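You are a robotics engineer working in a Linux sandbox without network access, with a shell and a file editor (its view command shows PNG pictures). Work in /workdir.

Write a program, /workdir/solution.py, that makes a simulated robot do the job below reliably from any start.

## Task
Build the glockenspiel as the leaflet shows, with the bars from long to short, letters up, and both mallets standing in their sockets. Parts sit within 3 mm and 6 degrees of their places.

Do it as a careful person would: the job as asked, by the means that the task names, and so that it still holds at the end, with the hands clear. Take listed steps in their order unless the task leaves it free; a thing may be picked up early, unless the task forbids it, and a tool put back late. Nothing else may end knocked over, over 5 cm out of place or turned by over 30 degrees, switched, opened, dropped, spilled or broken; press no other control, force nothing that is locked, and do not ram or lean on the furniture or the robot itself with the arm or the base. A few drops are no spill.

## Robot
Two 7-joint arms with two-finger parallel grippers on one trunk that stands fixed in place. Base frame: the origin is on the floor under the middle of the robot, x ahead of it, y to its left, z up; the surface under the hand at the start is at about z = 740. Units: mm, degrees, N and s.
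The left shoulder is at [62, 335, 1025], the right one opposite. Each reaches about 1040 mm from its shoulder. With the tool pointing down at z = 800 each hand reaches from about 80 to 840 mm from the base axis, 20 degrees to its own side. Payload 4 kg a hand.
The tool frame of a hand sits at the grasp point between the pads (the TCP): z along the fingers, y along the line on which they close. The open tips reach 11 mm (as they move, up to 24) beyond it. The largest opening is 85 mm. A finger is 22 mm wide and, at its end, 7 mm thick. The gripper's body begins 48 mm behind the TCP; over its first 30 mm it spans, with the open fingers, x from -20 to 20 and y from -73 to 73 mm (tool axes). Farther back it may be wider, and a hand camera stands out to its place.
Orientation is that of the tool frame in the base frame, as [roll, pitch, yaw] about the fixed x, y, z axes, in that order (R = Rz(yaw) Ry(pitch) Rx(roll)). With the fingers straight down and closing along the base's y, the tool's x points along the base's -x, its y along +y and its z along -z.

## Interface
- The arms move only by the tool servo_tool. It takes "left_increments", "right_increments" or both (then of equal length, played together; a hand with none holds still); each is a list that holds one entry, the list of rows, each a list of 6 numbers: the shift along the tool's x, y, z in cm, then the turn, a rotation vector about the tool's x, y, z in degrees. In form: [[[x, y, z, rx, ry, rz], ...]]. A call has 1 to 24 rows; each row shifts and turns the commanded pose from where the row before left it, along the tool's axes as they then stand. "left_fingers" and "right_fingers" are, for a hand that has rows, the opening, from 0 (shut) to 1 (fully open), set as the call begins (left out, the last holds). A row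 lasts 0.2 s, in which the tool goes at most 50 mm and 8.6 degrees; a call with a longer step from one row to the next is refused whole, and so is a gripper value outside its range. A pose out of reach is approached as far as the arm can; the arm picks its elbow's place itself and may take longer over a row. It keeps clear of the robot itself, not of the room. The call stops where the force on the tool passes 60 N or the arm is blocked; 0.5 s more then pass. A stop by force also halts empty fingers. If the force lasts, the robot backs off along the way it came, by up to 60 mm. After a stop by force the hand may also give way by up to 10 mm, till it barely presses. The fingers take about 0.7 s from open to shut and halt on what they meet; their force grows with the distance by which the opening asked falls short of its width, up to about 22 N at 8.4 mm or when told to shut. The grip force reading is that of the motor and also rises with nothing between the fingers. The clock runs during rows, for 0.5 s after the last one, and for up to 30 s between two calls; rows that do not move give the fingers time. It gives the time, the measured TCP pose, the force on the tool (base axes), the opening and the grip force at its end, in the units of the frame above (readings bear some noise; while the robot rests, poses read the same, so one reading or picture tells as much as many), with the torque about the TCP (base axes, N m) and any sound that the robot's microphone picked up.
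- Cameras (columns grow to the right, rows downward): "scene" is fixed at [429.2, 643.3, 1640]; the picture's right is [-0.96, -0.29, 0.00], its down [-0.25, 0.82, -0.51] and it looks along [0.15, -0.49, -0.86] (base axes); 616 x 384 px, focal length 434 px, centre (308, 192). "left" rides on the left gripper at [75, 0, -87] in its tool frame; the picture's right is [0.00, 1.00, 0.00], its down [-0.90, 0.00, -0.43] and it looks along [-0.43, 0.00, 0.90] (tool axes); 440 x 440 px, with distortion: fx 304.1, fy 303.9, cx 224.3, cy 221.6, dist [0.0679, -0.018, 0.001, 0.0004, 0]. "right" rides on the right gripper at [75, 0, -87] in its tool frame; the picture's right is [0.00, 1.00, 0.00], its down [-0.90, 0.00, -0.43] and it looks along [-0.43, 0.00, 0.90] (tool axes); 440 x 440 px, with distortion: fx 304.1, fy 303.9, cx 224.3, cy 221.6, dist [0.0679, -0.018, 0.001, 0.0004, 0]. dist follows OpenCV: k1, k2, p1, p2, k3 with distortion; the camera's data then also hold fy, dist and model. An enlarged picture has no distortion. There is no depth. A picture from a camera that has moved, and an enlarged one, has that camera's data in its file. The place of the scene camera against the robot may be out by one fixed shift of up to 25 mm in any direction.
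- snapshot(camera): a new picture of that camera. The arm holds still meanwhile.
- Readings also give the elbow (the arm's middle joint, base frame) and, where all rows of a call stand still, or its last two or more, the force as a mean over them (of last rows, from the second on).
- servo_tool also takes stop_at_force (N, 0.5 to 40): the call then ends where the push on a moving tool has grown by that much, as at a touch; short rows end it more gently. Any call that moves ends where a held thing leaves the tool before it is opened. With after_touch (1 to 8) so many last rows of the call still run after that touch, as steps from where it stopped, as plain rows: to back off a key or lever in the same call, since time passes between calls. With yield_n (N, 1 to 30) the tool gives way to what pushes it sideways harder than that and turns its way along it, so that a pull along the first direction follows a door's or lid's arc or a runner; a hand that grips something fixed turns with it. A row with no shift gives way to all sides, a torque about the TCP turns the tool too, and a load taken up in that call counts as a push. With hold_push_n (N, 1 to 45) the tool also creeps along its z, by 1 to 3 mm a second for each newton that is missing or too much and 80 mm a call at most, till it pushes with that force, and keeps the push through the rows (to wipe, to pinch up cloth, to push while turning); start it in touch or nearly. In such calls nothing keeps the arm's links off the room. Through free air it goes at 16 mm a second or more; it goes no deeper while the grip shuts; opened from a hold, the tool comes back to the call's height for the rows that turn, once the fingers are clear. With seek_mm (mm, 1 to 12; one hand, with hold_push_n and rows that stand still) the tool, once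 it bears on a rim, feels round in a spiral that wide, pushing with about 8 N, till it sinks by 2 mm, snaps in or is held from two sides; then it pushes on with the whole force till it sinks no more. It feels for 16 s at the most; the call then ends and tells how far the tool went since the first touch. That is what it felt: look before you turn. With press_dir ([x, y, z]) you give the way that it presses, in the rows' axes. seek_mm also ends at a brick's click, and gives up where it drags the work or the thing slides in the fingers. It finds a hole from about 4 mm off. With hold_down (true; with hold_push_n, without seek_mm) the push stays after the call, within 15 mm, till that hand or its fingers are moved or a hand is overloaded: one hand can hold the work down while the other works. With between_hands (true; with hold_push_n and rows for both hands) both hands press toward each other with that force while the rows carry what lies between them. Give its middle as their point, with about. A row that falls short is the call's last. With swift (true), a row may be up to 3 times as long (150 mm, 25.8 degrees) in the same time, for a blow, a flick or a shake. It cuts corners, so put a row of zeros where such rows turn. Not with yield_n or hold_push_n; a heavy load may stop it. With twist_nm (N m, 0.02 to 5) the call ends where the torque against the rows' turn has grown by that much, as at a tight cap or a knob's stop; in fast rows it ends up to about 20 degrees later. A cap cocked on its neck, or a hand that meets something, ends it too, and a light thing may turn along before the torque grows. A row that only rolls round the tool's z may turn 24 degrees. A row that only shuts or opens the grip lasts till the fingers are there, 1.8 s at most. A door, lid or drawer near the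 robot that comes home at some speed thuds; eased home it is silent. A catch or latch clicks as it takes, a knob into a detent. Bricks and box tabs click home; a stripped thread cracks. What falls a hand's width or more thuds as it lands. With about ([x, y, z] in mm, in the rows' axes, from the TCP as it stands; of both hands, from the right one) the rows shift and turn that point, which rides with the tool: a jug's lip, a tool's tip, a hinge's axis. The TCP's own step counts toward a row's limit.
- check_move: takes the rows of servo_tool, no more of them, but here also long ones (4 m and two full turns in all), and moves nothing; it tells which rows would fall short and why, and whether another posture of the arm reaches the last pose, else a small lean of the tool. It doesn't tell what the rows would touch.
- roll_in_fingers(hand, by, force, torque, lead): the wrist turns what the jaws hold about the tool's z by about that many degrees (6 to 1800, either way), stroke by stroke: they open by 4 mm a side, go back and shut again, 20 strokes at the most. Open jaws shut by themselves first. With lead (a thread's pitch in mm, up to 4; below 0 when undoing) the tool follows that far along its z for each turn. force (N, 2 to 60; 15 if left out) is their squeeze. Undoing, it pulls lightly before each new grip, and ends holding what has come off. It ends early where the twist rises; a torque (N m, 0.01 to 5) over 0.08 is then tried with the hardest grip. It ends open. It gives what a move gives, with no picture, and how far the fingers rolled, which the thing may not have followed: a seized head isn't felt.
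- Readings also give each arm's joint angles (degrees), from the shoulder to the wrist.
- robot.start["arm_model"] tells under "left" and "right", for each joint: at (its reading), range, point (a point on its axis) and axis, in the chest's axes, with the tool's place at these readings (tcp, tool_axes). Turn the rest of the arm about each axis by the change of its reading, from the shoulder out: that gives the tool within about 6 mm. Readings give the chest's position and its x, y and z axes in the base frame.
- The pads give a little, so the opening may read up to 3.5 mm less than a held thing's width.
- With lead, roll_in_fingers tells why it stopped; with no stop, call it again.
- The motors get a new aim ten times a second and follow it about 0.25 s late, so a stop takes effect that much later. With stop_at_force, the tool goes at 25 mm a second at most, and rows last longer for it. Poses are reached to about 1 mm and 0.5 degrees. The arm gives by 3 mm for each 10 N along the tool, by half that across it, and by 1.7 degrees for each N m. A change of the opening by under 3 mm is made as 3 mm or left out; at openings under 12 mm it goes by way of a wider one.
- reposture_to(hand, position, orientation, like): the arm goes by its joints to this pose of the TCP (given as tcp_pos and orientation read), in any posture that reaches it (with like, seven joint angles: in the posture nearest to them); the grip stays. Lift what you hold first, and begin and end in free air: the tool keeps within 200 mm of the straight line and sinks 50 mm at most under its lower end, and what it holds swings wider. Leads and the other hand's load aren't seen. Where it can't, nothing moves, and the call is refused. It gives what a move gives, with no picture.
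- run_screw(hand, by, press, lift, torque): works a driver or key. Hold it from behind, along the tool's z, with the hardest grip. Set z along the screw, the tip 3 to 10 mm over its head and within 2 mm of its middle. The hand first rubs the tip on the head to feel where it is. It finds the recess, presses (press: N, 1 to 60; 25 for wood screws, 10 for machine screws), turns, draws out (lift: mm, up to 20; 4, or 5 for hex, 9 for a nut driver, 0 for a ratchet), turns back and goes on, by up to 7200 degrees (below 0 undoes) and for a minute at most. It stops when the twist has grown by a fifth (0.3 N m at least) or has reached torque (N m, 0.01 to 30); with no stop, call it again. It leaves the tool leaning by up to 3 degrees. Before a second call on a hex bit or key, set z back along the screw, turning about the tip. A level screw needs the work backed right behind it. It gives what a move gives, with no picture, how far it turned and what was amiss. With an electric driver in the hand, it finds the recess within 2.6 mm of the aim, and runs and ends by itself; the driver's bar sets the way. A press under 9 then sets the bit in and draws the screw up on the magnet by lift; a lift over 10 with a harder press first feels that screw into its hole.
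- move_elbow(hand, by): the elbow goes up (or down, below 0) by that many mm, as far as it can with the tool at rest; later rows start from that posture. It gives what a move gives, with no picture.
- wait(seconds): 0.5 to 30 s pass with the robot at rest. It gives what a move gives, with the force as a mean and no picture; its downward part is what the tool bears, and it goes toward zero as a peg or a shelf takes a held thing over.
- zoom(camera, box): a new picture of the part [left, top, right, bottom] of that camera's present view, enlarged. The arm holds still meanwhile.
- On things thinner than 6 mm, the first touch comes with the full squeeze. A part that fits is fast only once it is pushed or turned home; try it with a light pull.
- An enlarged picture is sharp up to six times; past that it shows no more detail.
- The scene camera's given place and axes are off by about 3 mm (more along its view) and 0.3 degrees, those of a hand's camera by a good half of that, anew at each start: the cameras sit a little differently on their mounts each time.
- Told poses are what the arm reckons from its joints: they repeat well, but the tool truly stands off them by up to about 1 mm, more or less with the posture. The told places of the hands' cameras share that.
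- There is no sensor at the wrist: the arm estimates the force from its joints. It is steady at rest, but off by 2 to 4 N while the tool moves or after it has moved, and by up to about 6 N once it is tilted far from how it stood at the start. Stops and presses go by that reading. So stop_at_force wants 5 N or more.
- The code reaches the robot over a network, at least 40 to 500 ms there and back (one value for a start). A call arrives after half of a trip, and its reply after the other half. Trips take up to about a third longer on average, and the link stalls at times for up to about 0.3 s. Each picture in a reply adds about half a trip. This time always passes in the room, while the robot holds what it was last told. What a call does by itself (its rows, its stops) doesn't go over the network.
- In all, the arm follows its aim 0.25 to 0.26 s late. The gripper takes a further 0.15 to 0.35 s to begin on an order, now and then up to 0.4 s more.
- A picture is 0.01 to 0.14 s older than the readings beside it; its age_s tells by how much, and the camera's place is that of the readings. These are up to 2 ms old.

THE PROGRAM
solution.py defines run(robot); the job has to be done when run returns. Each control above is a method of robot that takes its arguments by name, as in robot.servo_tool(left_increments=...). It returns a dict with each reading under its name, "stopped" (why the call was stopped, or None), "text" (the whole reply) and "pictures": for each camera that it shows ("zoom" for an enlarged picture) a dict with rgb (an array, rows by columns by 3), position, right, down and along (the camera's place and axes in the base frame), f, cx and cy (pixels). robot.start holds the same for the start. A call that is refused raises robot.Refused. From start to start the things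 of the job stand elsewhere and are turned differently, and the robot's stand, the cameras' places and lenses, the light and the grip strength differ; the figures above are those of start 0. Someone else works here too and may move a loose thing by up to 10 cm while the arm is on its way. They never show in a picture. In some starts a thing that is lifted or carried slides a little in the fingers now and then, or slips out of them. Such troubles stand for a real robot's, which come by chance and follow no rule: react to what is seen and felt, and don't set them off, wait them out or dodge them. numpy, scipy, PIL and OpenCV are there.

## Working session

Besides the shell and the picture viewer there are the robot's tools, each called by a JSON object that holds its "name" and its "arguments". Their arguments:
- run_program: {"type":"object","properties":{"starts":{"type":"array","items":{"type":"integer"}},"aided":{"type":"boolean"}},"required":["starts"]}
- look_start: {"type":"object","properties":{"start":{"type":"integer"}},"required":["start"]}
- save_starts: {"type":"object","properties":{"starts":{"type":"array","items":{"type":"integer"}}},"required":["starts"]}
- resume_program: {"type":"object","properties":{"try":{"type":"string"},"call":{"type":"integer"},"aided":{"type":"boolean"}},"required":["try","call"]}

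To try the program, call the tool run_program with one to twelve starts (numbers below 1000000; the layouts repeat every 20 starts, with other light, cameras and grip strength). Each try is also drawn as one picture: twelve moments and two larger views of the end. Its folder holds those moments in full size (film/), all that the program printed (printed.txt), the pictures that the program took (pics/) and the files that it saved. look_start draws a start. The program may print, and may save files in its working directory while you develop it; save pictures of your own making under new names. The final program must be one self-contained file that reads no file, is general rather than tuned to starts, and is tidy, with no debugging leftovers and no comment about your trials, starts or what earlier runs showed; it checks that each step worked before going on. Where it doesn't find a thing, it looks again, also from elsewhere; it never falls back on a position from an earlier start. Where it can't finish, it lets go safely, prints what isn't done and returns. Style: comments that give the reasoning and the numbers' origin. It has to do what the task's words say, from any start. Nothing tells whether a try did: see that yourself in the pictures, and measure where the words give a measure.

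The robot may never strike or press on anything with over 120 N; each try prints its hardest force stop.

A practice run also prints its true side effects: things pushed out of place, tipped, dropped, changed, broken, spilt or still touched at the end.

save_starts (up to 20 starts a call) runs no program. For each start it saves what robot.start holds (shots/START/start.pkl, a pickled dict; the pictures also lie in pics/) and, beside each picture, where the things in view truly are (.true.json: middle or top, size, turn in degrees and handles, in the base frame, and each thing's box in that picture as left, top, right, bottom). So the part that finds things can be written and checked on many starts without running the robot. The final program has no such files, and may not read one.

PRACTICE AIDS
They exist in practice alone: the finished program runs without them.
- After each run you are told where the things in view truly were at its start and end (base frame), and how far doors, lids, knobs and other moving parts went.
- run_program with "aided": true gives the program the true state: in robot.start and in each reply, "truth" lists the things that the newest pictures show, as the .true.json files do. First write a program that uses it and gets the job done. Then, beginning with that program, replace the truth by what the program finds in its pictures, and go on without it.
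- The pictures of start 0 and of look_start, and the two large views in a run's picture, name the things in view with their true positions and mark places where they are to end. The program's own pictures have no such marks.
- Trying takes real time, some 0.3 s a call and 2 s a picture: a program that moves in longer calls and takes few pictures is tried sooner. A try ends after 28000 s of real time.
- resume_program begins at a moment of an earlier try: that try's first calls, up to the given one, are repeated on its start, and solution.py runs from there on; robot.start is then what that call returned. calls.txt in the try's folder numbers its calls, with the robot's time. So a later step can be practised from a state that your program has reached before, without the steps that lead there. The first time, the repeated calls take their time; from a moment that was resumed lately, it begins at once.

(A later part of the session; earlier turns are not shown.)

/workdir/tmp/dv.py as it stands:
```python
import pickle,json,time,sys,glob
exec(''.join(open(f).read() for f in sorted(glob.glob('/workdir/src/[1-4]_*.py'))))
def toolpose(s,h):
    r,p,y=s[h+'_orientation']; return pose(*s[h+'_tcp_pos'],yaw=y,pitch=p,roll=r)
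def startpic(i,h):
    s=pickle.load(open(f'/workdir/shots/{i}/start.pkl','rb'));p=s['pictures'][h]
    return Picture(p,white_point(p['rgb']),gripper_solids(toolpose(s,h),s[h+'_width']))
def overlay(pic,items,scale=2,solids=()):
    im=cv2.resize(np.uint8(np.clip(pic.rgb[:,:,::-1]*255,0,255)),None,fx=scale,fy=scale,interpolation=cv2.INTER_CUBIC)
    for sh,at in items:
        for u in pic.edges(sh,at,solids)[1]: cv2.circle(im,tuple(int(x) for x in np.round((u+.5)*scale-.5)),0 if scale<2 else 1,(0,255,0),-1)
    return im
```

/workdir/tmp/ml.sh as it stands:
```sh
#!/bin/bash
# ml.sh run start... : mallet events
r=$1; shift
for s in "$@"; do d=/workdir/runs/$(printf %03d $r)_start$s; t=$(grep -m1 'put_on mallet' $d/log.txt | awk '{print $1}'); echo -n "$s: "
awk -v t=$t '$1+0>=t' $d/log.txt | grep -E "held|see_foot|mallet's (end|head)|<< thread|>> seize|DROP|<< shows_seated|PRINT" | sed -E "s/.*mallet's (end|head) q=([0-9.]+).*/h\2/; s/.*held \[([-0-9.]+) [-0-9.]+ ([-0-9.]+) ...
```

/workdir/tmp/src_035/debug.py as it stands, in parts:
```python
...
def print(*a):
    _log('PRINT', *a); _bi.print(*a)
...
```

```bash
cd /workdir && tmp/ml.sh 36 54 55 56 57 58 59 60 61 62 63; ls runs/036_start55; cat src/4_build.py | sed -n 1,400p
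```

```text
54: ST | h1.00 (0.3 17.1 15.4) h1.00 (0.6 21.0 18.1) X 75F[-7.60 -0.15] h1.00 D 77F[-1.75 -0.15] 79F[-1.00 -0.15] ST | h1.00 (1.2 16.9 15.3) h1.00 (0.7 18.9 15.2) D 92F[-1.45 -0.30] 94F[-1.30 -0.15] ST "is built." 
55: ST | h1.00 (2.1 18.7 24.9) h1.00 (2.9 20.2 24.9) D 81F[-1.45 -0.90] 83F[-1.15 -0.45] ST | h1.00 (0.3 17.9 24.8) h1.00 (1.2 18.7 24.9) D 88F[-1.60 -1.05] 90F[-1.60 -1.50] ST "is built." 
56: ST | h1.00 (2.5 17.0 24.8) h1.00 (2.6 18.1 24.5) D 80F[-0.40 0.75] 82F[-1.30 0.00] ST | h1.00 (1.6 16.4 24.9) h1.00 (1.3 17.2 24.7) D 87F[0.05 0.00] 89F[-1.90 -1.05] ST "is built." 
57: ST | h1.00 (2.3 19.7 24.9) h1.00 (3.2 23.3 22.6) D 107F[-0.25 -0.15] 109F[-1.00 0.15] ST | h1.00 (2.6 18.5 24.7) h1.00 (1.5 19.7 25.0) D 114F[0.20 -0.90] 116F[-1.00 -0.60] ST "is built." 
58: ST | h1.00 (1.9 16.7 25.1) h0.95 (4.0 17.8 25.1) D 96F[-1.60 -0.30] 98F[-1.30 0.15] ST | h1.00 (1.8 17.5 25.1) h0.95 (4.2 17.6 25.2) D 103F[-1.45 -0.30] 105F[-1.15 -0.30] ST "is built." 
59: ST | h1.00 (1.9 18.3 25.1) h1.00 (2.3 17.7 25.1) D 77F[-1.45 -0.45] 79F[-2.05 -0.60] ST | h1.00 (1.4 18.6 25.0) h0.94 (3.3 19.7 25.1) D 90F[-0.55 -0.75] 92F[-0.55 -0.75] ST "is built." 
60: ST | h1.00 (0.4 16.9 25.1) h1.00 (0.9 15.9 25.1) D 74F[-0.85 0.45] 76F[-0.85 -0.60] ST | | h1.00 (-0.1 13.9 25.3) h1.00 (1.7 13.6 25.3) D 82F[-1.15 -0.30] 84F[-1.00 -1.20] ST "is built." 
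61: ST | h1.00 (1.1 19.2 25.3) h0.94 (1.9 20.2 25.3) D 82F[-0.70 -0.15] 84F[-1.60 0.15] ST | h1.00 (1.4 19.3 25.1) h0.95 (3.1 19.0 25.1) D 89F[-0.85 -0.45] 91F[-1.90 -0.45] ST "is built." 
62: ST | h1.00 (1.2 17.0 25.1) h1.00 (2.7 16.9 24.2) D 74F[-0.10 -0.15] 76F[-0.85 -1.05] ST | h1.00 (1.6 17.8 24.9) h0.95 (3.8 17.6 24.9) D 81F[-0.55 -0.45] 83F[-1.15 -0.60] ST "is built." 
63: ST | h1.00 (2.0 18.2 25.1) h1.00 (2.1 19.2 25.0) D 75F[-0.85 -0.30] 77F[-0.70 -0.60] ST | h1.00 (2.6 17.5 25.1) h1.00 (2.5 18.6 25.0) D 82F[-0.85 0.15] 84F[-0.55 -0.15] ST "is built." 
calls.txt
film
film.png
fits.pkl
log.txt
p001.pkl
p002.pkl
p003.pkl
p004.pkl
p005.pkl
p006.pkl
p007.pkl
p008.pkl
p009.pkl
p010.pkl
p011.pkl
p012.pkl
p013.pkl
p014.pkl
p015.pkl
p016.pkl
p017.pkl
p018.pkl
p019.pkl
p020.pkl
p021.pkl
p022.pkl
p023.pkl
p024.pkl
p025.pkl
p026.pkl
p027.pkl
p028.pkl
p029.pkl
p030.pkl
p031.pkl
p032.pkl
p033.pkl
p034.pkl
p035.pkl
p036.pkl
p037.pkl
p038.pkl
p039.pkl
p040.pkl
p041.pkl
p042.pkl
p043.pkl
p044.pkl
p045.pkl
p046.pkl
p047.pkl
p048.pkl
p049.pkl
p050.pkl
p051.pkl
p052.pkl
p053.pkl
p054.pkl
p055.pkl
p056.pkl
p057.pkl
p058.pkl
p059.pkl
p060.pkl
p061.pkl
p062.pkl
p063.pkl
p064.pkl
p065.pkl
p066.pkl
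p067.pkl
p068.pkl
p069.pkl
p070.pkl
p071.pkl
p072.pkl
p073.pkl
p074.pkl
p075.pkl
p076.pkl
p077.pkl
p078.pkl
p079.pkl
p080.pkl
p081.pkl
p082.pkl
p083.pkl
p084.pkl
p085.pkl
p086.pkl
p087.pkl
p088.pkl
p089.pkl
p090.pkl
pics
printed.txt
solution.py
states.pkl
# ---------------------------------------------------------------- building

TRAVEL = TABLE + 115        # TCP height at which finger tips and loads clear the tallest pins by 30 mm
# A hand keeps this far ahead of the trunk's axis, and goes no farther than this to its own side,
# where furniture may stand, or to the other, where the other hand is parked.
TRUNK, ROOM, ACROSS = 160.0, 640.0, 340.0


def grasp(flip, lean, depth, along=0.0):
    """A tool pose in a part's axes.  The hand leans towards its camera by `lean`, and the lowest corner of
    its 22 mm wide finger tips lies `depth` under the part's origin."""
    sine = np.sin(np.radians(lean))
    tips = pose(along - 10 * sine, 0, 11 * abs(sine) - depth, pitch=lean)
    return pose(yaw=flip) @ tips @ pose(z=finger_reach(15)) @ DOWN


def lifted(tool, height):
    return raised(tool, max(0, height - tool[2, 3]))


def upright(tool):
    return pose(*tool[:3, 3], yaw=heading(tool)) @ DOWN


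def forward(tool, distance):
    """The tool, shifted level towards its camera's side."""
    return pose(*distance * pose(yaw=heading(tool))[:3, 0]) @ tool


def threading(entry, circling):
    """A part's poses from 2.5 mm over `entry`, where it meets its pins or socket, to 4.5 mm under that.
    The chamfers catch about 1.2 mm; circling on the way down widens that."""
    radius, steps = (.8, 19) if circling else (0, 7)
    return [pose(*radius * np.sin(np.pi * t) * pose(yaw=1080 * t)[:2, 0], 2.5 - 7 * t) @ entry
            for t in np.linspace(0, 1, steps)]


def swung(at, end, rise, aside=0.0):
    """A rail's pose, turned about the hole at one end so that the other end goes up and aside."""
    hole = Rail.holes[end]
    return at @ pose(*hole, *np.degrees(np.array([aside, rise]) / (2 * hole[0]))) @ pose(*-hole)


class Builder:
    def __init__(self, robot):
        self.arms = [Arm(robot, side) for side in ('left', 'right')]
        self.frame, self.frame_at = Frame(), None
        self.sights = [arm.picture(robot.start['pictures'][arm.side]) for arm in self.arms]  # wide views, newest first
        self.back = 0.0         # the farthest x at which a part was seen; the leaflet stands behind that
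        self.active = None      # the arm at work; the other one is parked
        self.last_seen = None   # where the part at hand was last known to be
        self.rest = None        # its pose, if it is known to lie well: flat, free and at a known height
        self.refuted = []       # where a close look did not find it
        self.hindrances = 0     # how often the fingers have failed to get round it where it lies
        self.taken_at = None    # the tool's pose when it last picked a part up
        self.homes = []         # the places on the ribs where it and earlier parts of its kind lay at first
        self.standing = []      # the seats at which a mallet has been let go

    # ------------------------------------------------------------ getting about

    def crowding(self, arm, tool):
        """Cost of coming near what is round the work.  The leaflet leans back by 25 degrees and is 280 mm tall."""
        balls, radii = apply(tool, Arm.BULK[:, :3]), Arm.BULK[:, 3]
        ahead, outwards, heights = balls[:, 0], balls[:, 1] * np.sign(arm.shoulder[1]), balls[:, 2] - TABLE
        into_leaflet = (ahead + radii - self.back - .45 * heights)[heights - radii < 280].max(initial=0)
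        clear = ((heights - radii > MAT + RIBS) & (ahead - radii > TRUNK)
                 & (outwards + radii < ROOM) & (outwards - radii > -ACROSS)).all()
        return into_leaflet / 10 if clear and into_leaflet < 30 else np.inf

    def cost(self, arm, *tools):
        return sum(arm.strain(tool) + self.crowding(arm, tool) for tool in tools)

    def safe_height(self, arm):
        """TCP height at which finger tips and load clear the pins.  A mallet's tip hangs 85 mm lower."""
        return TRAVEL + 85 * (arm.load is not None and isinstance(arm.load[0], Mallet))

    def overhead(self, arm, tool):
        """The tool, lifted to clear the standing mallets too; upright if the wrist cannot lean so far up there."""
        high = lifted(tool, self.safe_height(arm) + 125)
        return high if np.isfinite(arm.strain(high)) else upright(high)

    def near_mallets(self, arm, tool):
        """Whether the hand or its load would come within 25 mm of a standing mallet's axis."""
        balls = [*Arm.BULK, (0, 0, 0, 25 + arm.opening / 3)]
        if arm.load:
            balls += [(*apply(arm.load[1], point), HEAD_RADIUS) for point in np.linspace(Mallet.tip, Mallet.head, 8)]
        balls = np.array(balls)
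        for seat in self.standing:
            x, y, z = (apply(tool, balls[:, :3]) - apply(self.frame_at @ seat, Mallet.head)).T
            if (np.linalg.norm([x, y, np.maximum(z, 0)], axis=0) < balls[:, 3] + 25).any():
                return True
        return False

    def travel(self, arm, goal, opening=None):
        """Straight up, across and straight down.  No higher than needed, in case the load should slip."""
        start, end = (lifted(tool, self.safe_height(arm)) for tool in (arm.aim, goal))
        detour = [self.overhead(arm, start), self.overhead(arm, end)]
        if not any(self.near_mallets(arm, tool) for tool in arm.way(start, end, 15, arm.last_joint)[0]):
            detour = [upright(tool) for tool in detour]     # turning while it leans, the wrist may pass its dead centre
            if arm.passable([start, end]) or not arm.passable([start, *detour, end]):
                detour = []
        arm.move(start, *detour, end, goal, opening=opening)

    def park(self, arm):
        """An arm that does not get to its parking place smoothly takes a new posture."""
        with tolerated():
            if arm.bent_back:
                arm.move(self.overhead(arm, arm.aim))
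            else:
                self.travel(arm, arm.parking @ pose(yaw=-arm.bearing(arm.parking) - np.clip(arm.last_joint, -60, 60)))
            if not arm.bent_back:
                return
        with tolerated():
            arm.reposture(arm.parking)

    def use(self, arm):
        """Only one arm works at a time."""
        if self.active not in (None, arm):
            self.park(self.active)
        self.active = arm
        if arm.bent_back and not arm.load:
            self.park(arm)

    # ------------------------------------------------------------ finding things

    def survey(self, x, y, turn=0, count=1, arms=None):
        """New wide views with (x, y) in the part of the picture that the fingers leave free, if possible along the
        heading `turn` or against it.  A second one is taken 100 mm to the side of the first, to give depth."""
        options = []
        for arm in arms or [arm for arm in self.arms if arm.load] or self.arms:
            for yaw, lean, side in product(range(0, 360, 30), (0, -15, -25), (100, -100)):
                tool = pose(x, y, TABLE + 20, yaw, lean) @ DOWN @ pose(*(-380 * unit((-.2, 0, 1)) - Arm.CAMERA))
                tools = [tool, tool @ pose(y=side)][:count]
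                cost = (self.cost(arm, *tools) + abs(wrap(2 * (yaw - turn))) / 60 + abs(wrap(yaw)) / 180 - lean / 25
                        + (arm is not self.active))
                options.append((cost, arm, tools))
        cost, arm, tools = min(options, key=lambda option: option[0])
        if np.isinf(cost):
            return []
        self.use(arm)
        pictures = []
        for tool in tools:
            try:
                self.travel(arm, tool, opening=None if arm.load else 85)
            except FellShort:       # the view from where the hand got to is of use as well
                pass
            pictures.append(arm.look())
        self.sights.insert(0, pictures[0])
        return pictures

    def spot(self, groups, shapes, near=None):
        """The best match in these single pictures or pairs, as (shape, pose).  What has been taken away since, or
        put on the frame, is left out; from a wrong height or some pins farther on it would still match."""
        best = 0, None
        for pictures in filter(None, groups):
            picture = pictures[0]
            for shape in shapes:
                taken = picture.stale + [self.frame_at @ seat for part, seat in self.frame.fitted
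                                         if shape.name.endswith(part.name)]
                matches = locate(picture, shape) if len(pictures) == 1 else hunt(pictures, shape)
                for score, at in sorted(matches, key=lambda match: -match[0]):
                    apart = [np.abs(offset(levelled(other), picture.slid(at, other[2, 3]))) for other in taken]
                    known = any(x < (200 if shape.pinned else 30) and y < 9 for x, y, *_ in apart)
                    refuted = sum(np.linalg.norm((at - other)[:3, 3]) < 15 for other in self.refuted)
                    if score < .55 or refuted > 2 or known:
                        continue
                    taken.append(at)
                    # Of two things alike, the upright one comes first; but after a mishap, the one that it befell.
                    fallen = isinstance(shape, FallenRail)
                    if near is None:
                        score -= .4 * fallen
                    else:
                        score += .3 * fallen - min(np.linalg.norm((at - near)[:2, 3]) / 400, .5)
                    if score > best[0]:
                        turned = isinstance(shape, Bar) and letter_side(picture, shape, at) < 0
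                        best = score, (shape, at @ pose(yaw=180 * turned))
            if best[0] > .8:
                break
        return best[1]

    def find(self, shapes, near=None):
        """Goes through the wide views at hand, then takes new ones: round the place where the thing
        was last known to be, and all over the table, from two sides."""
        places = [(x, y) for y in (-300, 0, 330) for x in (480, 640, 330)]
        if near is None:
            if found := self.spot([[picture] for picture in self.sights], shapes):
                return found
            places.sort(key=lambda place: np.hypot(place[0] - 560, place[1] / 4))
            views = []
        else:
            places.sort(key=lambda place: np.linalg.norm(place - near[:2, 3]))
            # Two views tell the height best if they lie across the part; but a rail is too long to be seen along it.
            views = [(*near[:2, 3], heading(near) + turn + 90 * shapes[0].pinned) for turn in (0, 90)]
        count = 1 if shapes[0] is self.frame else 2     # a part may have fallen on something
        for view in views + [(*place, turn) for turn in (0, 90) for place in places]:
            if found := self.spot([self.survey(*view, count)], shapes, near):
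                shape, at = found
                if shape.pinned:        # only a view from its side shows both ends, and so which pin is which
                    return self.spot([self.survey(*at[:2, 3], heading(at) + 90, count)], [shape], at) or found
                return found
        raise Missing(f'the {shapes[0].name} is not to be seen')

    def find_frame(self):
        _, self.frame_at = self.find([self.frame], self.frame_at)
        self.note_extent(self.frame, self.frame_at)

    def gauge(self, arm):
        """The frame surely stands on the table.  As far as it seems not to, the camera sits off its told place."""
        for picture in self.survey(*self.frame_at[:2, 3], arms=[arm]):
            if self.see_frame(picture, [], doubt=6):
                too_high = self.frame_at[2, 3] - TABLE
                arm.lower_camera(picture, too_high)
                self.frame_at = raised(self.frame_at, -too_high)

    def note_extent(self, shape, at):
        for middle, half in shape.solids_at(at):
            self.back = max(self.back, middle[0, 3] + np.abs(middle[0, :3]) @ half)

    def see_load(self, arm, picture):
        """Measures how the part sits in the fingers, and gives its pose."""
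        part, held = arm.load
        at, quality = fit_held(picture, part, arm.tool @ held)
        if quality < .5:
            raise Setback(f'the {part.name} is not to be made out in the fingers')
        arm.load = part, np.linalg.inv(arm.tool) @ at
        return at

    def see_frame(self, picture, solids, doubt=2):
        """Measures the frame in this picture.  Tells whether it still stands about where it stood.
        doubt: how far off the table it may seem to stand."""
        start = raised(self.frame_at, TABLE - self.frame_at[2, 3])
        solids = [(middle, half + 1.5) for middle, half in solids]      # edges right beside a part are blurred by it
        at, quality = refine(picture, self.frame, start, (8, 8, 0, 0, 0, 1.5), (3, 3, doubt, 0, 0, 1), solids)
        if quality > .55:       # some pins farther on, up to half of its outline still matches
            self.frame_at = at
        return quality > .55

    # ------------------------------------------------------------ choosing a grasp

    def depth(self, part):
        """Under a bar that is not known to lie on the ribs, there is less room for the finger tips."""
        return 3 if isinstance(part, Bar) and self.rest is None else part.depth

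    def grasps(self, part):
        """The grasps that suit a part, each with a cost: a leaning hand reaches farther but holds less well."""
        if isinstance(part, FallenRail):    # round the middle pin, 5 mm clear of the felt, and down to a touch
            return [(grasp(90, lean, 3, 8 + 5 + 11 + lean / 6), abs(lean - 10) / 10) for lean in (20, 10, 0)]
        return [(grasp(flip, lean, self.depth(part)), abs(lean) / (6 if isinstance(part, Rail) else 10) + (lean > 0))
                for flip in part.flips for lean in (0, -10, -20, -28, -35, 10, 20)]

    def roomiest(self, arm, part, at, hold):
        """Shifts a grasp along a part that lies badly.  Bare table beside it is best, then a raised end, then
        the middle.  Once the fingers have been hindered, the next best place is taken."""
        def cost(place):
            return (self.cost(arm, squared(at) @ place @ hold) - 10 * self.sights[0].has_room(at @ place)
                    - (at @ place)[2, 3] + abs(place[0, 3]) / 20)
        return sorted((pose(side * part.leeway) for side in (0, 1, -1)), key=cost)[self.hindrances % 3] @ hold

    def seating_grasps(self, part):
        if isinstance(part, Mallet):        # leaning towards the head, the hand still slopes down once it is upright
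            return [(grasp(0, lean, part.depth), abs(lean - 25) / 10) for lean in (25, 15, 5)]
        return self.grasps(part)

    def placing(self, arm, part, seat, hold):
        """The easiest of the turns with which a part, held like this, goes onto its seat, as (cost, turn)."""
        if isinstance(part, Mallet):
            turns = [(0, pose(roll=angle)) for angle in range(0, 360, 15)]
        elif isinstance(part, Rail):
            turns = [(0, pose(yaw=angle)) for angle in (0, 180)]
        else:       # each degree of roll gains 5 mm of reach; at 7 the holes still have half their play
            turns = [(abs(angle) / 2, pose(roll=angle)) for angle in (0, 4, -4, 7, -7)]
        options = [(np.inf, None)]
        for cost, turn in turns:
            tool = self.frame_at @ seat @ turn @ hold
            # A mallet that already stands has to be ahead of the fingers or beside them.
            others = [self.frame_at @ other for other in self.standing if other is not seat]
            if all((other - tool)[:2, 3] @ unit(tool[:2, 2]) > 5 for other in others):
                options.append((cost + self.cost(arm, tool, self.outlook(part, tool)), turn))
        return min(options, key=lambda option: option[0])

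    def hover(self, part, tool):
        """Where the hand, on its way to a grasp, sees the whole part."""
        if isinstance(part, Bar):
            return raised(tool, 65)
        if isinstance(part, Rail):
            return forward(raised(tool, 150), 30)
        tool = upright(tool)        # leaning towards its camera, it would look past it
        return forward(raised(tool, 100), 5) if isinstance(part, Mallet) else forward(raised(tool, 170), -40)

    def outlook(self, part, tool):
        """Where the hand, on its way to a seat, sees it past the fingers and the load."""
        if isinstance(part, Mallet):
            return forward(raised(tool, 70), -90) @ pose(y=30, pitch=-20)
        if isinstance(part, Rail):      # over the trough, with one end of the frame in view
            towards_middle = -(np.linalg.inv(self.frame_at) @ tool)[1, 3] * self.frame_at[:3, 1]
            return pose(*towards_middle) @ forward(raised(tool, 110), 50)
        return forward(raised(tool, 38), -30)

    def laying(self, arm, hold, places):
        """The easiest of these places to lay a part down at, as (cost, place).  The first ones are preferred."""
        options = [(self.cost(arm, place @ hold) + rank / 10, place) for rank, place in enumerate(places)]
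        return min(options, key=lambda option: option[0], default=(np.inf, None))

    def plan(self, part, at, grasps, then):
        """The arm and the grasp that take the part from `at` most easily, or None if there are none.
        then(arm, grasp) is the cost of what follows."""
        best, choice = np.inf, None
        for arm, (hold, cost) in product(self.arms, grasps):
            cost += self.cost(arm, at @ hold, self.hover(part, at @ hold)) + .5 * (arm is not self.active)
            if cost < best and (cost := cost + then(arm, hold)) < best:
                best, choice = cost, (arm, hold)
        return choice

    # ------------------------------------------------------------ taking a part

    def inspect(self, arm, part, at, hold):
        """Looks from just above whether the part still lies there.  Gives its exact pose, and the picture."""
        self.use(arm)
        for sight in self.sights:
            sight.stale.append(at)
        opening = part.width + (9 if isinstance(part, FallenRail) else 14)
        self.travel(arm, self.hover(part, squared(at) @ hold), opening)
        picture = arm.look()
        lies_well = self.rest is not None
        tilt = 0 if lies_well else 8
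        seen, quality = refine(picture, part, at, (9, 9, 0, 0, 0, 3), (4, 4, 4, tilt, tilt, 2))
        # What lies among other things has a less clean outline, but two wide views have already agreed on it.
        if quality < (.7 if lies_well else .4 if np.linalg.norm((seen - at)[:3, 3]) < 5 else .55):
            self.refuted.append(at)
            raise Setback(f'the {part.name} no longer lies where it was seen')
        too_high = seen[2, 3] - at[2, 3]
        if lies_well and isinstance(part, Mallet):      # too slim to show its distance well
            seen, _ = fit(picture, part, raised(seen, -too_high), (4, 4, 0, 0, 0, 2))
        elif lies_well and abs(too_high) < 3.5:         # half a rib's height; less is the camera's error
            arm.lower_camera(picture, too_high)
            seen = raised(seen, -too_high)
        return seen, picture

    def seize(self, arm, part, at, hold):
        """Comes in square to the part, by feel, and shuts the fingers on it."""
        start, slow, goal = (at @ pose(z=height) @ hold for height in (32, 10, 0))
        arm.move(start)
        if not arm.feel(slow, 4):
            arm.feel(goal, 1.5)
        short = (arm.tool - goal)[:3, 3] @ at[:3, 2]
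        if short > 9:
            raise Hindered(f'something is in the way of the fingers at the {part.name}')
        if short > 2:       # the tips stand on something, and go out by a millimetre as they shut
            arm.move(pose(*(short + 1.5) * at[:3, 2]) @ goal)
        arm.grip(0)
        if abs(arm.opening - part.width) > 1.5:     # a pin is 2.2 mm thinner than a mallet
            raise Hindered(f'the fingers missed the {part.name}')
        # The flat pads have centred and squared the part.
        off = offset(np.eye(4), np.linalg.inv(arm.tool) @ goal)
        arm.load = part, nudge(off * (1, 0, 1, 0, 1, 0)) @ np.linalg.inv(hold)

    def lift(self, arm):
        """Lifts the held part and tells whether it came free.  A rail that sticks on the dowels takes the
        frame along; it is then set down again and pressed home."""
        start, (part, held) = arm.aim, arm.load
        arm.move(raised(start, 45))
        if not isinstance(part, Rail) or np.linalg.norm((arm.tool @ held - self.frame_at)[:2, 3]) > 110:
            return True
        picture, solids = arm.look(), part.solids_at(arm.tool @ held)
        standing = align(picture, self.frame, self.frame_at, (0, 8, 4, 0, 0, 1.5), solids)
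        if edge_scores(picture, self.frame, standing, solids)[0] > .5:      # its ends may be out of view, so no fit
            return True
        arm.feel(raised(start, -25), 1.2, 12)
        return False

    def pick(self, arm, part, at, hold):
        self.seize(arm, part, squared(at), hold)
        self.taken_at, self.hindrances = arm.aim, 0
        if not self.lift(arm):
            self.release(arm)
            raise Setback(f'the {part.name} sticks on the frame')

    def check_hold(self, arm):
        """Measures a part that has just been lifted.  What the camera sees off centre is its own error."""
        self.see_load(arm, arm.look())
        part, held = arm.load
        if not isinstance(part, Mallet):
            arm.mount[1] -= held[1, 3]
            arm.load = part, pose(y=-held[1, 3]) @ held

    def release(self, arm):
        """Opens just enough and draws the fingers back along their own line."""
        part, arm.load = arm.load[0], None
        arm.grip(part.width + 10)
        arm.move(arm.aim @ pose(z=-55 if isinstance(part, Mallet) else -25))

    # ------------------------------------------------------------ putting right what lies badly

    def free_spots(self, part):
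        """A few poses on bare table, with room for the fingers, near to where both arms reach best."""
        room = np.array([(x, y, 0) for x in np.arange(*(part.ends[:, 0] + (-10, 14)), 4) for y in range(-40, 41, 4)
                         if abs(y) < 18 or abs(x) < 45])
        pictures = self.survey(self.frame_at[0, 3] - 40, 0) + self.survey(self.frame_at[0, 3] + 80, 0)
        free = []
        for x, y, yaw in sorted(product(range(340, 700, 15), range(-210, 211, 15), range(-90, 90, 15)),
```

```bash
cd /workdir && cat src/4_build.py | sed -n 400,800p
```

```text
        for x, y, yaw in sorted(product(range(340, 700, 15), range(-210, 211, 15), range(-90, 90, 15)),
                                key=lambda spot: np.hypot(spot[0] - 440, spot[1]) + abs(spot[2]) / 3):
            points = apply(pose(x, y, TABLE, yaw), room)
            bare = sum(picture.sample(picture.bare, points[None]) for picture in pictures)
            if np.min(bare) > .5 and points[:, 0].max() < self.back:        # the leaflet is white too
                free += [pose(x, y, TABLE + part.rests[1], yaw + turn, part.slope) for turn in (0, 180)]
            if len(free) >= 16:
                break
        return free

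    def rib_places(self):
        return [home @ pose(yaw=turn) for home in self.homes for turn in (0, 180)]

    def lay_down(self, arm, places):
        """Lays the held part down, by feel, at the easiest of these places.  Tells whether one was in reach."""
        part, held = arm.load
        hold = part.landing @ np.linalg.inv(held)
        cost, place = self.laying(arm, hold, places)
        if np.isinf(cost):
            return False
        self.travel(arm, raised(place @ hold, 32))
        if not arm.feel(raised(place @ hold, 8), 4):
            arm.feel(raised(place @ hold, -1.5), 1.2)
        arm.check_load()
        self.rest = self.last_seen = place
        self.release(arm)
        return True

    def put_back(self, arm):
        """Lets go of the held part, by feel, where it was taken."""
        self.travel(arm, raised(self.taken_at, 45))
        arm.feel(self.taken_at, 2)
        self.rest, self.last_seen = None, arm.tool
        self.release(arm)

    def set_aside(self, arm, first=()):
        """Frees the hand: at one of the given places or on the ribs, else on the table, else where it took the part."""
        if not (self.lay_down(arm, [*first, *self.rib_places()]) or self.lay_down(arm, self.free_spots(arm.load[0]))):
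            self.put_back(arm)

    def shift(self, part, at, ribs_first):
        """Moves a part to where it can be taken well: to the ribs, which give the fingers a deep hold, or to a
        free spot on the table.  Tells whether an arm could reach both the part and such a place."""
        shape = RailByPin() if isinstance(part, Rail) else part
        for on_ribs in (ribs_first, not ribs_first):
            places = self.rib_places() if on_ribs else self.free_spots(part)
            if choice := self.plan(shape, squared(at), self.grasps(shape),
                                   lambda arm, hold: self.laying(arm, shape.landing @ hold, places)[0]):
                arm, hold = choice
                at, _ = self.inspect(arm, shape, at, hold)
                self.pick(arm, shape, at, self.roomiest(arm, shape, at, hold))
                if not self.lay_down(arm, places):
                    self.put_back(arm)
                return True
        return False

    def ways_out(self, bar, at):
        """Shifts that may give the fingers room beside a bar: 18 mm to either side, the freer one first.  But between
        two ribs there is never enough, so a bar along them first goes lengthwise, till 35 mm are over bare table."""
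        picture = self.sights[0]
        aside = sorted((side * 18 * levelled(at)[:3, 1] for side in (1, -1)),
                       key=lambda way: -picture.room(pose(*way) @ at))
        ribs = 90 + np.angle(sum(np.exp(2j * np.radians(heading(home))) for home in self.homes), deg=True) / 2
        if abs(wrap(2 * (heading(at) - ribs))) < 50:
            course, vivid = pose(*at[:3, 3], ribs), picture.likeness('vivid')
            for distance, side in product(range(10, 250, 5), (1, -1)):
                way = list(product(side * (bar.length / 2 + np.arange(8, distance + 12, 4)), (-8, 0, 8), [RIBS / 2]))
                if (picture.has_room(course @ pose(side * (bar.length / 2 + distance - 30)))
                        and picture.sample(vivid, apply(course, [way])).max() < .5):
                    return [side * distance * course[:3, 0], *aside]
        return aside

    def drag(self, bar, at):
        """Slides a bar, with the shut fingers on its top.  Each time another of the ways is taken."""
        ways = self.ways_out(bar, at)
        way = ways[self.hindrances // 3 % len(ways)]
        self.hindrances += 1
        if choice := self.plan(bar, at, [(grasp(flip, 0, -BAR_THICK), 0) for flip in (0, 180)],
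                               lambda arm, hold: self.cost(arm, pose(*way) @ levelled(at) @ hold)):
            arm, hold = choice
            top = levelled(self.inspect(arm, bar, at, hold)[0]) @ hold
            arm.move(raised(top, 30), raised(top, 12), opening=0)
            arm.feel(raised(top, -10), 1.2)
            pressed = raised(arm.aim, -3)       # the arm gives by that much under 10 N
            arm.follow([pressed, *arm.way(pressed, pose(*way) @ pressed, 4, arm.last_joint)[0]], 20)
            self.last_seen = pose(*way) @ at
            arm.move(raised(arm.aim, 30))

    def turn_over(self, bar, at):
        """A bar that lies on its face goes from hand to hand: one takes it near an end and lets it hang, and the
        other takes it from the front and lays it down.  Tells whether one of the arms could reach it for that."""
        near_end = [(grasp(flip, 0, self.depth(bar), -31), 0) for flip in (0, 180)]     # leaves 9 mm between the hands
        choice = self.plan(bar, at, near_end, lambda arm, hold: 0)
        if not choice:
            return False
        giver, hold = choice
        taker, = (arm for arm in self.arms if arm is not giver)
        self.pick(giver, bar, self.inspect(giver, bar, at, hold)[0], hold)
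        self.check_hold(giver)
        self.travel(giver, raised(giver.parking, 60))
        # Both hands lie 5 degrees short of level, cameras down.  This posture keeps the elbows up, off the furniture.
        posture, hold = (0, 45, 0, 115, -85, 90, 0), grasp(0, -10, bar.depth)
        try:
            giver.reposture(pose(460, 0, TABLE + 260, yaw=90 * np.sign(giver.shoulder[1]), pitch=85) @ DOWN, posture)
            front = giver.tool @ giver.load[1] @ pose(z=BAR_THICK, roll=180)
            front = front @ pose(yaw=180 * (front[2, 0] > 0))
            taker.move(raised(taker.parking, 60))
            taker.reposture(front @ pose(z=140) @ hold, posture)
            taker.move(front @ pose(z=65) @ hold, opening=bar.width + 14)
            picture = taker.look()
            fits = [refine(picture, Bar(bar.index, backlit), front, (6, 6, 0, 0, 0, 3), (4, 4, 4, 0, 1, 1))
                    for backlit in (False, True)]
            front, quality = max(fits, key=lambda found: found[1])
            if quality < .5:
                raise Setback(f'the {bar.name} does not show to the other hand')
            self.seize(taker, bar, front, hold)
            self.active = taker
            self.release(giver)
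        finally:
            idle = giver if self.active is taker else taker
            idle.move(idle.aim @ pose(z=-70), opening=bar.width + 14)
            for arm in (idle, self.active):
                arm.reposture(raised(arm.parking, 60))
        self.set_aside(taker)
        return True

    # ------------------------------------------------------------ fetching it

    def take(self, part, seat, at):
        """Takes a part that lies flat, in a grasp that also suits its seat.  Tells whether it is in hand."""
        for _ in range(2):      # the close look may show the letter the other way round
            choice = self.plan(part, at, self.seating_grasps(part),
                               lambda arm, hold: self.placing(arm, part, seat, hold)[0])
            if not choice:
                break
            arm, hold = choice
            at, picture = self.inspect(arm, part, at, hold)
            side = letter_side(picture, part, at) if isinstance(part, Bar) else 1
            if side > 0:
                self.pick(arm, part, at, hold)
                self.check_hold(arm)
                return True
            if side == 0:
                if self.turn_over(part, at):
                    return False
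                break
            at = at @ pose(yaw=180)
        if not self.shift(part, at, ribs_first=False):      # no arm reaches both the part and its seat
            raise Setback(f'the {part.name} is out of reach')
        return False

    def fetch(self, part, seat, attempt):
        """Finds the part and takes it.  Tells whether it is in hand: one that lies badly is first laid down better."""
        shape, at = part, self.rest
        if at is None:      # it has not just been laid down
            shape, at = self.find([part, FallenRail()] if isinstance(part, Rail) else [part], self.last_seen)
            if attempt:     # after a mishap, something else may lie at a home
                itself = [(middle, half + 6) for middle, half in shape.solids_at(at)]
                self.homes = [home for home in self.homes if not self.sights[0].shows_clutter(part, home, itself)]
        self.note_extent(shape, at)
        self.last_seen = at
        if self.hindrances % 3 == 2 and isinstance(part, Bar):      # two grasps have failed
            self.drag(part, at)
            return False
        flat = shape is part and not aslant(at)
        if attempt == 0 and flat and abs(at[2, 3] - TABLE - part.rests[0]) < RIBS / 2:
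            self.rest = raised(levelled(at), TABLE + part.rests[0] - at[2, 3])
            self.homes.insert(0, self.rest)
        # The tries vary, so that none is stuck with what hindered the last: only every other one trusts a part
        # that seems to lie well enough, and the later ones lay it on the table rather than on the ribs.
        direct, ribs_first = flat and attempt % 2 and not self.hindrances, attempt < 6 + self.hindrances
        known = [self.rest] if self.rest is not None else self.homes if direct else []
        self.rest = next((place for place in known if flat and np.linalg.norm((at - place)[:3, 3]) < 15), None)
        if self.rest is not None:       # height and slope are known better than they are seen
            at = pose(*at[:2, 3], yaw=heading(at) - heading(self.rest)) @ pose(*-self.rest[:2, 3]) @ self.rest
        elif not (direct and isinstance(part, Bar)) and self.shift(shape, at, ribs_first):
            return False
        elif not flat:
            raise Setback(f'the {part.name} cannot be moved to a free spot')
        return self.take(part, seat, at)

    # ------------------------------------------------------------ putting it on

    def exact_seat(self, picture, part, seat, solids):
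        """A bar goes by the pins themselves, as each rail has a third of a millimetre of play on its dowels."""
        if not isinstance(part, Bar):
            return self.frame_at @ seat
        pins, solids = [], solids + self.frame.solids_at(self.frame_at)
        for rail, place in self.frame.fitted[:2]:
            at, _ = fit(picture, rail, self.frame_at @ place, (.3, .3, .05, 0, 0, .06), solids)
            pins.append(apply(at, (Rail.pins[part.index], 0, FELT_TOP)))
        x, y, _ = pins[0] - pins[1]
        return pose(*np.mean(pins, 0), yaw=np.degrees(np.arctan2(y, x)))

    def swing_on(self, arm, level):
        """The wrist's play alone puts a rail's far end off by more than its chamfer catches.  So with one end on
        its dowel, the other is lowered while it swings to and fro.  As the rail swivels in the fingers under
        2 N, an end may stay up.  Then the hand sinks on, and bears on it once the other end is down."""
        end, hold = 0, np.linalg.inv(arm.load[1])
        for stage, aside in enumerate((3, 4.5, 6)):
            way = [swung(raised(level, -3.5 * max(t - 1, 0)), end, 6.5 * max(1 - t, 0), aside * np.sin(6 * np.pi * t))
                   for t in stage + np.linspace(0, 1, 24)]
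            stopped = arm.follow([at @ hold for at in way], 12)
            arm.check_load()
            heights = apply(self.see_load(arm, arm.look()), Rail.holes)[:, 2]
            if stopped or np.ptp(heights) < 4:      # an end on top of its dowel is 9 mm higher than the other
                return
            end = heights.argmin()

    def thread(self, arm, goal, attempt):
        """Lowers the held part over its pins or into its socket.  Tells whether it got far enough down."""
        part, held = arm.load
        hold, is_rail = np.linalg.inv(held), isinstance(part, Rail)
        # Heights over the seat: where the part meets its pins or socket, where it is sent, and where it has to get.
        if isinstance(part, Mallet):
            points, entry, end, needed = part.tip[None], SOCKET_DEPTH, -6, 8
        elif is_rail:       # a rail that is let go before it is down may jam aslant
            points, entry, end, needed = part.holes, DOWEL_TOP - WALL_TOP, -3.5, 3
        else:               # the bars lie 4.5 mm apart, so the finger on the last one's side has to stay over its top
            corners = apply(hold, [(x, y, finger_reach(BAR_WIDTH)) for x in (-11, 11) for y in (-17, 17)])
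            under = TABLE + part.seat[2, 3] - apply(goal, corners[corners[:, 1] > 0])[:, 2].min()
            points, entry, end = part.holes, PIN_TOP - FELT_TOP, max(under, 2) + BAR_THICK + .5
            needed = max(entry - 3, end + 2)
        way = threading(raised(goal, entry), circling=is_rail or attempt > 0)
        tools = [(swung(at, 0, 6.5) if is_rail else at) @ hold for at in way]
        arm.move(*([raised(tools[0], 28)] if arm.aim[2, 3] > tools[0][2, 3] + 15 else []), raised(tools[0], 7))
        trim = arm.creep(tools[0], apply(held, points[:1] if is_rail else points))
        if not arm.follow([trim @ tool for tool in tools[1:]], 9):
            if is_rail:
                self.swing_on(arm, trim @ way[-1])
            arm.feel(trim @ raised(goal, end) @ np.linalg.inv(arm.load[1]), 1.2, 9)
        arm.check_load()
        at = arm.tool @ held if isinstance(part, Mallet) else self.see_load(arm, arm.look())
        error = apply(at, points) - apply(goal, points)
        down = (error[:, 2] < needed).all() and np.linalg.norm(error[:, :2], axis=1).max() < 3
        if not down and not isinstance(part, Mallet):       # pulled up aslant, it would wedge and lift the frame
            arm.move(raised(goal, entry + 2) @ np.linalg.inv(arm.load[1]))
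        return down

    def see_foot(self, arm, picture, goal):
        """Where a mallet that is meant to stand at `goal` ends on its socket's top, or None; and whether that is
        in the hole, whose chamfer has a radius of 4.3 mm."""
        hole = apply(goal, Mallet.tip + (SOCKET_DEPTH, 0, 0))
        foot = shaft_end(arm.look(around=picture.project(hole)), pose(*hole, yaw=heading(arm.tool)))
        return foot, foot is not None and np.linalg.norm(foot - hole) < 4.3

    def plant(self, arm, goal, attempt):
        """Threads a mallet.  If it stops short, its foot and its head tell how it truly sits in the fingers."""
        for _ in range(3):
            down = self.thread(arm, goal, attempt)
            picture = arm.look()
            foot, in_hole = self.see_foot(arm, picture, goal)
            if down or foot is None:        # beside the socket it would go down just as far
                return down and in_hole
            part, held = arm.load
            head = held_head(picture, arm.tool @ held)
            _, aside, under = apply(np.linalg.inv(head), foot) / np.linalg.norm(foot - head[:3, 3])
            at = head @ pose(yaw=-np.degrees(aside), pitch=np.degrees(under)) @ pose(*-part.head)
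            arm.load = part, np.linalg.inv(arm.tool) @ at
            arm.move(raised(arm.aim, 12))       # at 3 degrees it jams about so deep
        return False

    def insert(self, arm, part, seat, attempt):
        """Carries the part to its seat and threads it on.  Tells whether it went on; if not, it is still held."""
        hold = np.linalg.inv(arm.load[1])
        cost, turn = self.placing(arm, part, seat, hold)
        if np.isinf(cost):
            raise Setback(f'the {part.name} cannot be put on as it is held')
        self.travel(arm, self.outlook(part, self.frame_at @ seat @ turn @ hold))
        picture = arm.look()
        solids = part.solids_at(self.see_load(arm, picture))
        if not self.see_frame(picture, solids):
            self.find_frame()
            return False
        goal = self.exact_seat(picture, part, seat, solids) @ turn
        down = self.plant(arm, goal, attempt) if isinstance(part, Mallet) else self.thread(arm, goal, attempt)
        if down or not self.lift(arm):
            return True
        if abs((arm.load[1] @ hold)[2, 0]) > np.sin(np.radians(5)):
            raise Setback(f'the {part.name} has swivelled in the fingers')
        return False

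    def shows_seated(self, arm, part, seat):
        """Whether frame and part, each measured in a new picture, belong together."""
        picture = arm.look()
        if not self.see_frame(picture, part.solids_at(self.frame_at @ seat)):
            return False
        wanted = self.frame_at @ seat
        if isinstance(part, Mallet):
            return self.see_foot(arm, picture, wanted)[1]
        at, quality = fit(picture, part, wanted, (2, 2, 2, 2, 2, 1), self.frame.solids_at(self.frame_at))
        errors = np.linalg.norm(apply(at, part.holes) - apply(wanted, part.holes), axis=1)
        return quality > .55 and (errors < 4.5).all()       # a part that has missed its pins is 15 mm high or 5 aside

    def seated(self, arm, part, seat):
        """Lets go and tells whether the part stays on its seat.  A no is checked from another side, and once
        more in case the frame has moved."""
        view, self.last_seen = np.linalg.inv(self.frame_at) @ self.outlook(part, arm.aim), self.frame_at @ seat
        if isinstance(part, Mallet):
            self.standing.append(seat)
        with tolerated():
            self.release(arm)
            for tool in (view, raised(view, 30) @ pose(y=20)):
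                arm.move(self.frame_at @ tool, opening=60)
                if self.shows_seated(arm, part, seat):
                    return True
        self.find_frame()
        self.use(arm)
        self.travel(arm, self.frame_at @ view)
        return self.shows_seated(arm, part, seat)

    def put_on(self, part, seat):
        """Tells whether the part got onto its seat."""
        self.last_seen, self.rest, self.refuted, self.hindrances = None, None, [], 0
        if not any(type(other) is type(part) for other, _ in self.frame.fitted):
            self.homes = []
        searches = 0
        for attempt in range(18):
            try:
                if self.active and self.active.load:
                    raise Setback(f'the {part.name} is still in hand')
                if not self.fetch(part, seat, attempt):
                    continue
                if not any(self.insert(self.active, part, seat, k) for k in range(4)):
                    raise Setback(f'the {part.name} does not go on')
                if not self.seated(self.active, part, seat):
                    raise Setback(f'the {part.name} does not sit right')
                self.frame.fitted.append((part, seat))
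                return True
            except Setback as setback:
                self.clear_up(setback)
                self.hindrances += isinstance(setback, Hindered)
                searches += isinstance(setback, Missing)
                if searches == 2:
                    break
        return False

    def clear_up(self, setback):
        """After a setback: lays back what is still held, and looks whether the frame has moved."""
        print(setback)
        arm = self.active
        if arm is None:
            return
        rest, self.rest = self.rest, None
        try:
            if arm.load:
                self.set_aside(arm, [] if rest is None else [rest])
            elif arm.opening < 25:      # shut on nothing, or on something unforeseen: look for the part round here
                self.last_seen = arm.tool
                arm.grip(arm.opening + 10)
            if found := self.spot([[picture] for picture in self.survey(*self.frame_at[:2, 3])], [self.frame]):
                self.frame_at = found[1]
        except Setback as another:
            print(another)
            self.park(arm)

    def withdraw(self):
        """Lets go of what is still held, and takes the hand away."""
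        if self.active.load:
            with tolerated():
                self.put_back(self.active)
        self.park(self.active)

    def build(self):
        for arm in self.arms:
            self.park(arm)
        for picture, shape in product(self.sights, (Rail(), Bar(0), Bar(4), Bar(6))):     # the rails and the back row
            for _, at in locate(picture, shape, 2):
                self.note_extent(shape, at)
        try:
            self.find_frame()
        except Setback as setback:
            print(f'Nothing is built: {setback}')
            return
        for arm in self.arms:
            self.gauge(arm)
        # The mallets lie on the right.  The socket that is farther from there comes first, to stay out of the way.
        sockets = sorted((pose(x, y, SOCKET_TOP - SOCKET_DEPTH - Mallet.tip[0], pitch=-90) for x, y in SOCKETS),
                         key=lambda seat: -np.linalg.norm((self.frame_at @ seat)[:2, 3] - (400, -400)))
        steps = ([(Rail(), seat) for seat in Rail.seats] + [(Bar(k), Bar(k).seat) for k in range(11)]
                 + [(Mallet(), seat) for seat in sockets])
        for part, seat in steps[len(self.frame.fitted):]:
            if not self.put_on(part, seat):
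                break
        left = [part.name for part, _ in steps[len(self.frame.fitted):]]
        print('Not put on: ' + ', '.join(left) if left else 'The glockenspiel is built.')


def run(robot):
    builder = Builder(robot)
    builder.build()
    if builder.active:
        builder.withdraw()
```

```bash
cd /workdir && python3 tmp/ov.py 36/55 0.8 4 81 83 88 90 && cp tmp/a.png tmp/b1.png && python3 tmp/ov.py 36/56 0.8 4 80 82 87 89 && cp tmp/a.png tmp/b2.png && python3 -c "
import cv2,numpy as np
a=cv2.imread('tmp/b1.png');b=cv2.imread('tmp/b2.png');cv2.imwrite('tmp/a.png',np.vstack([a,b]));print(a.shape)" ; ls runs/036_start55/film runs/036_start55/pics | head -30; tail -5 runs/036_start55/printed.txt
```

```text
(352, 1408, 3)
runs/036_start55/film:
00_0s.png
01_28s.png
02_77s.png
03_116s.png
04_153s.png
05_197s.png
06_244s.png
07_302s.png
08_355s.png
09_419s.png
10_520s.png
11_598s.png

runs/036_start55/pics:
000_left.json
000_left.png
000_right.json
000_right.png
000_scene.json
000_scene.png
006_left.json
006_left.png
010_right.json
010_right.png
013_right.json
013_right.png
020_right.json
020_right.png
023_right.json
the pin rail no longer lies where it was seen
The glockenspiel is built.
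```

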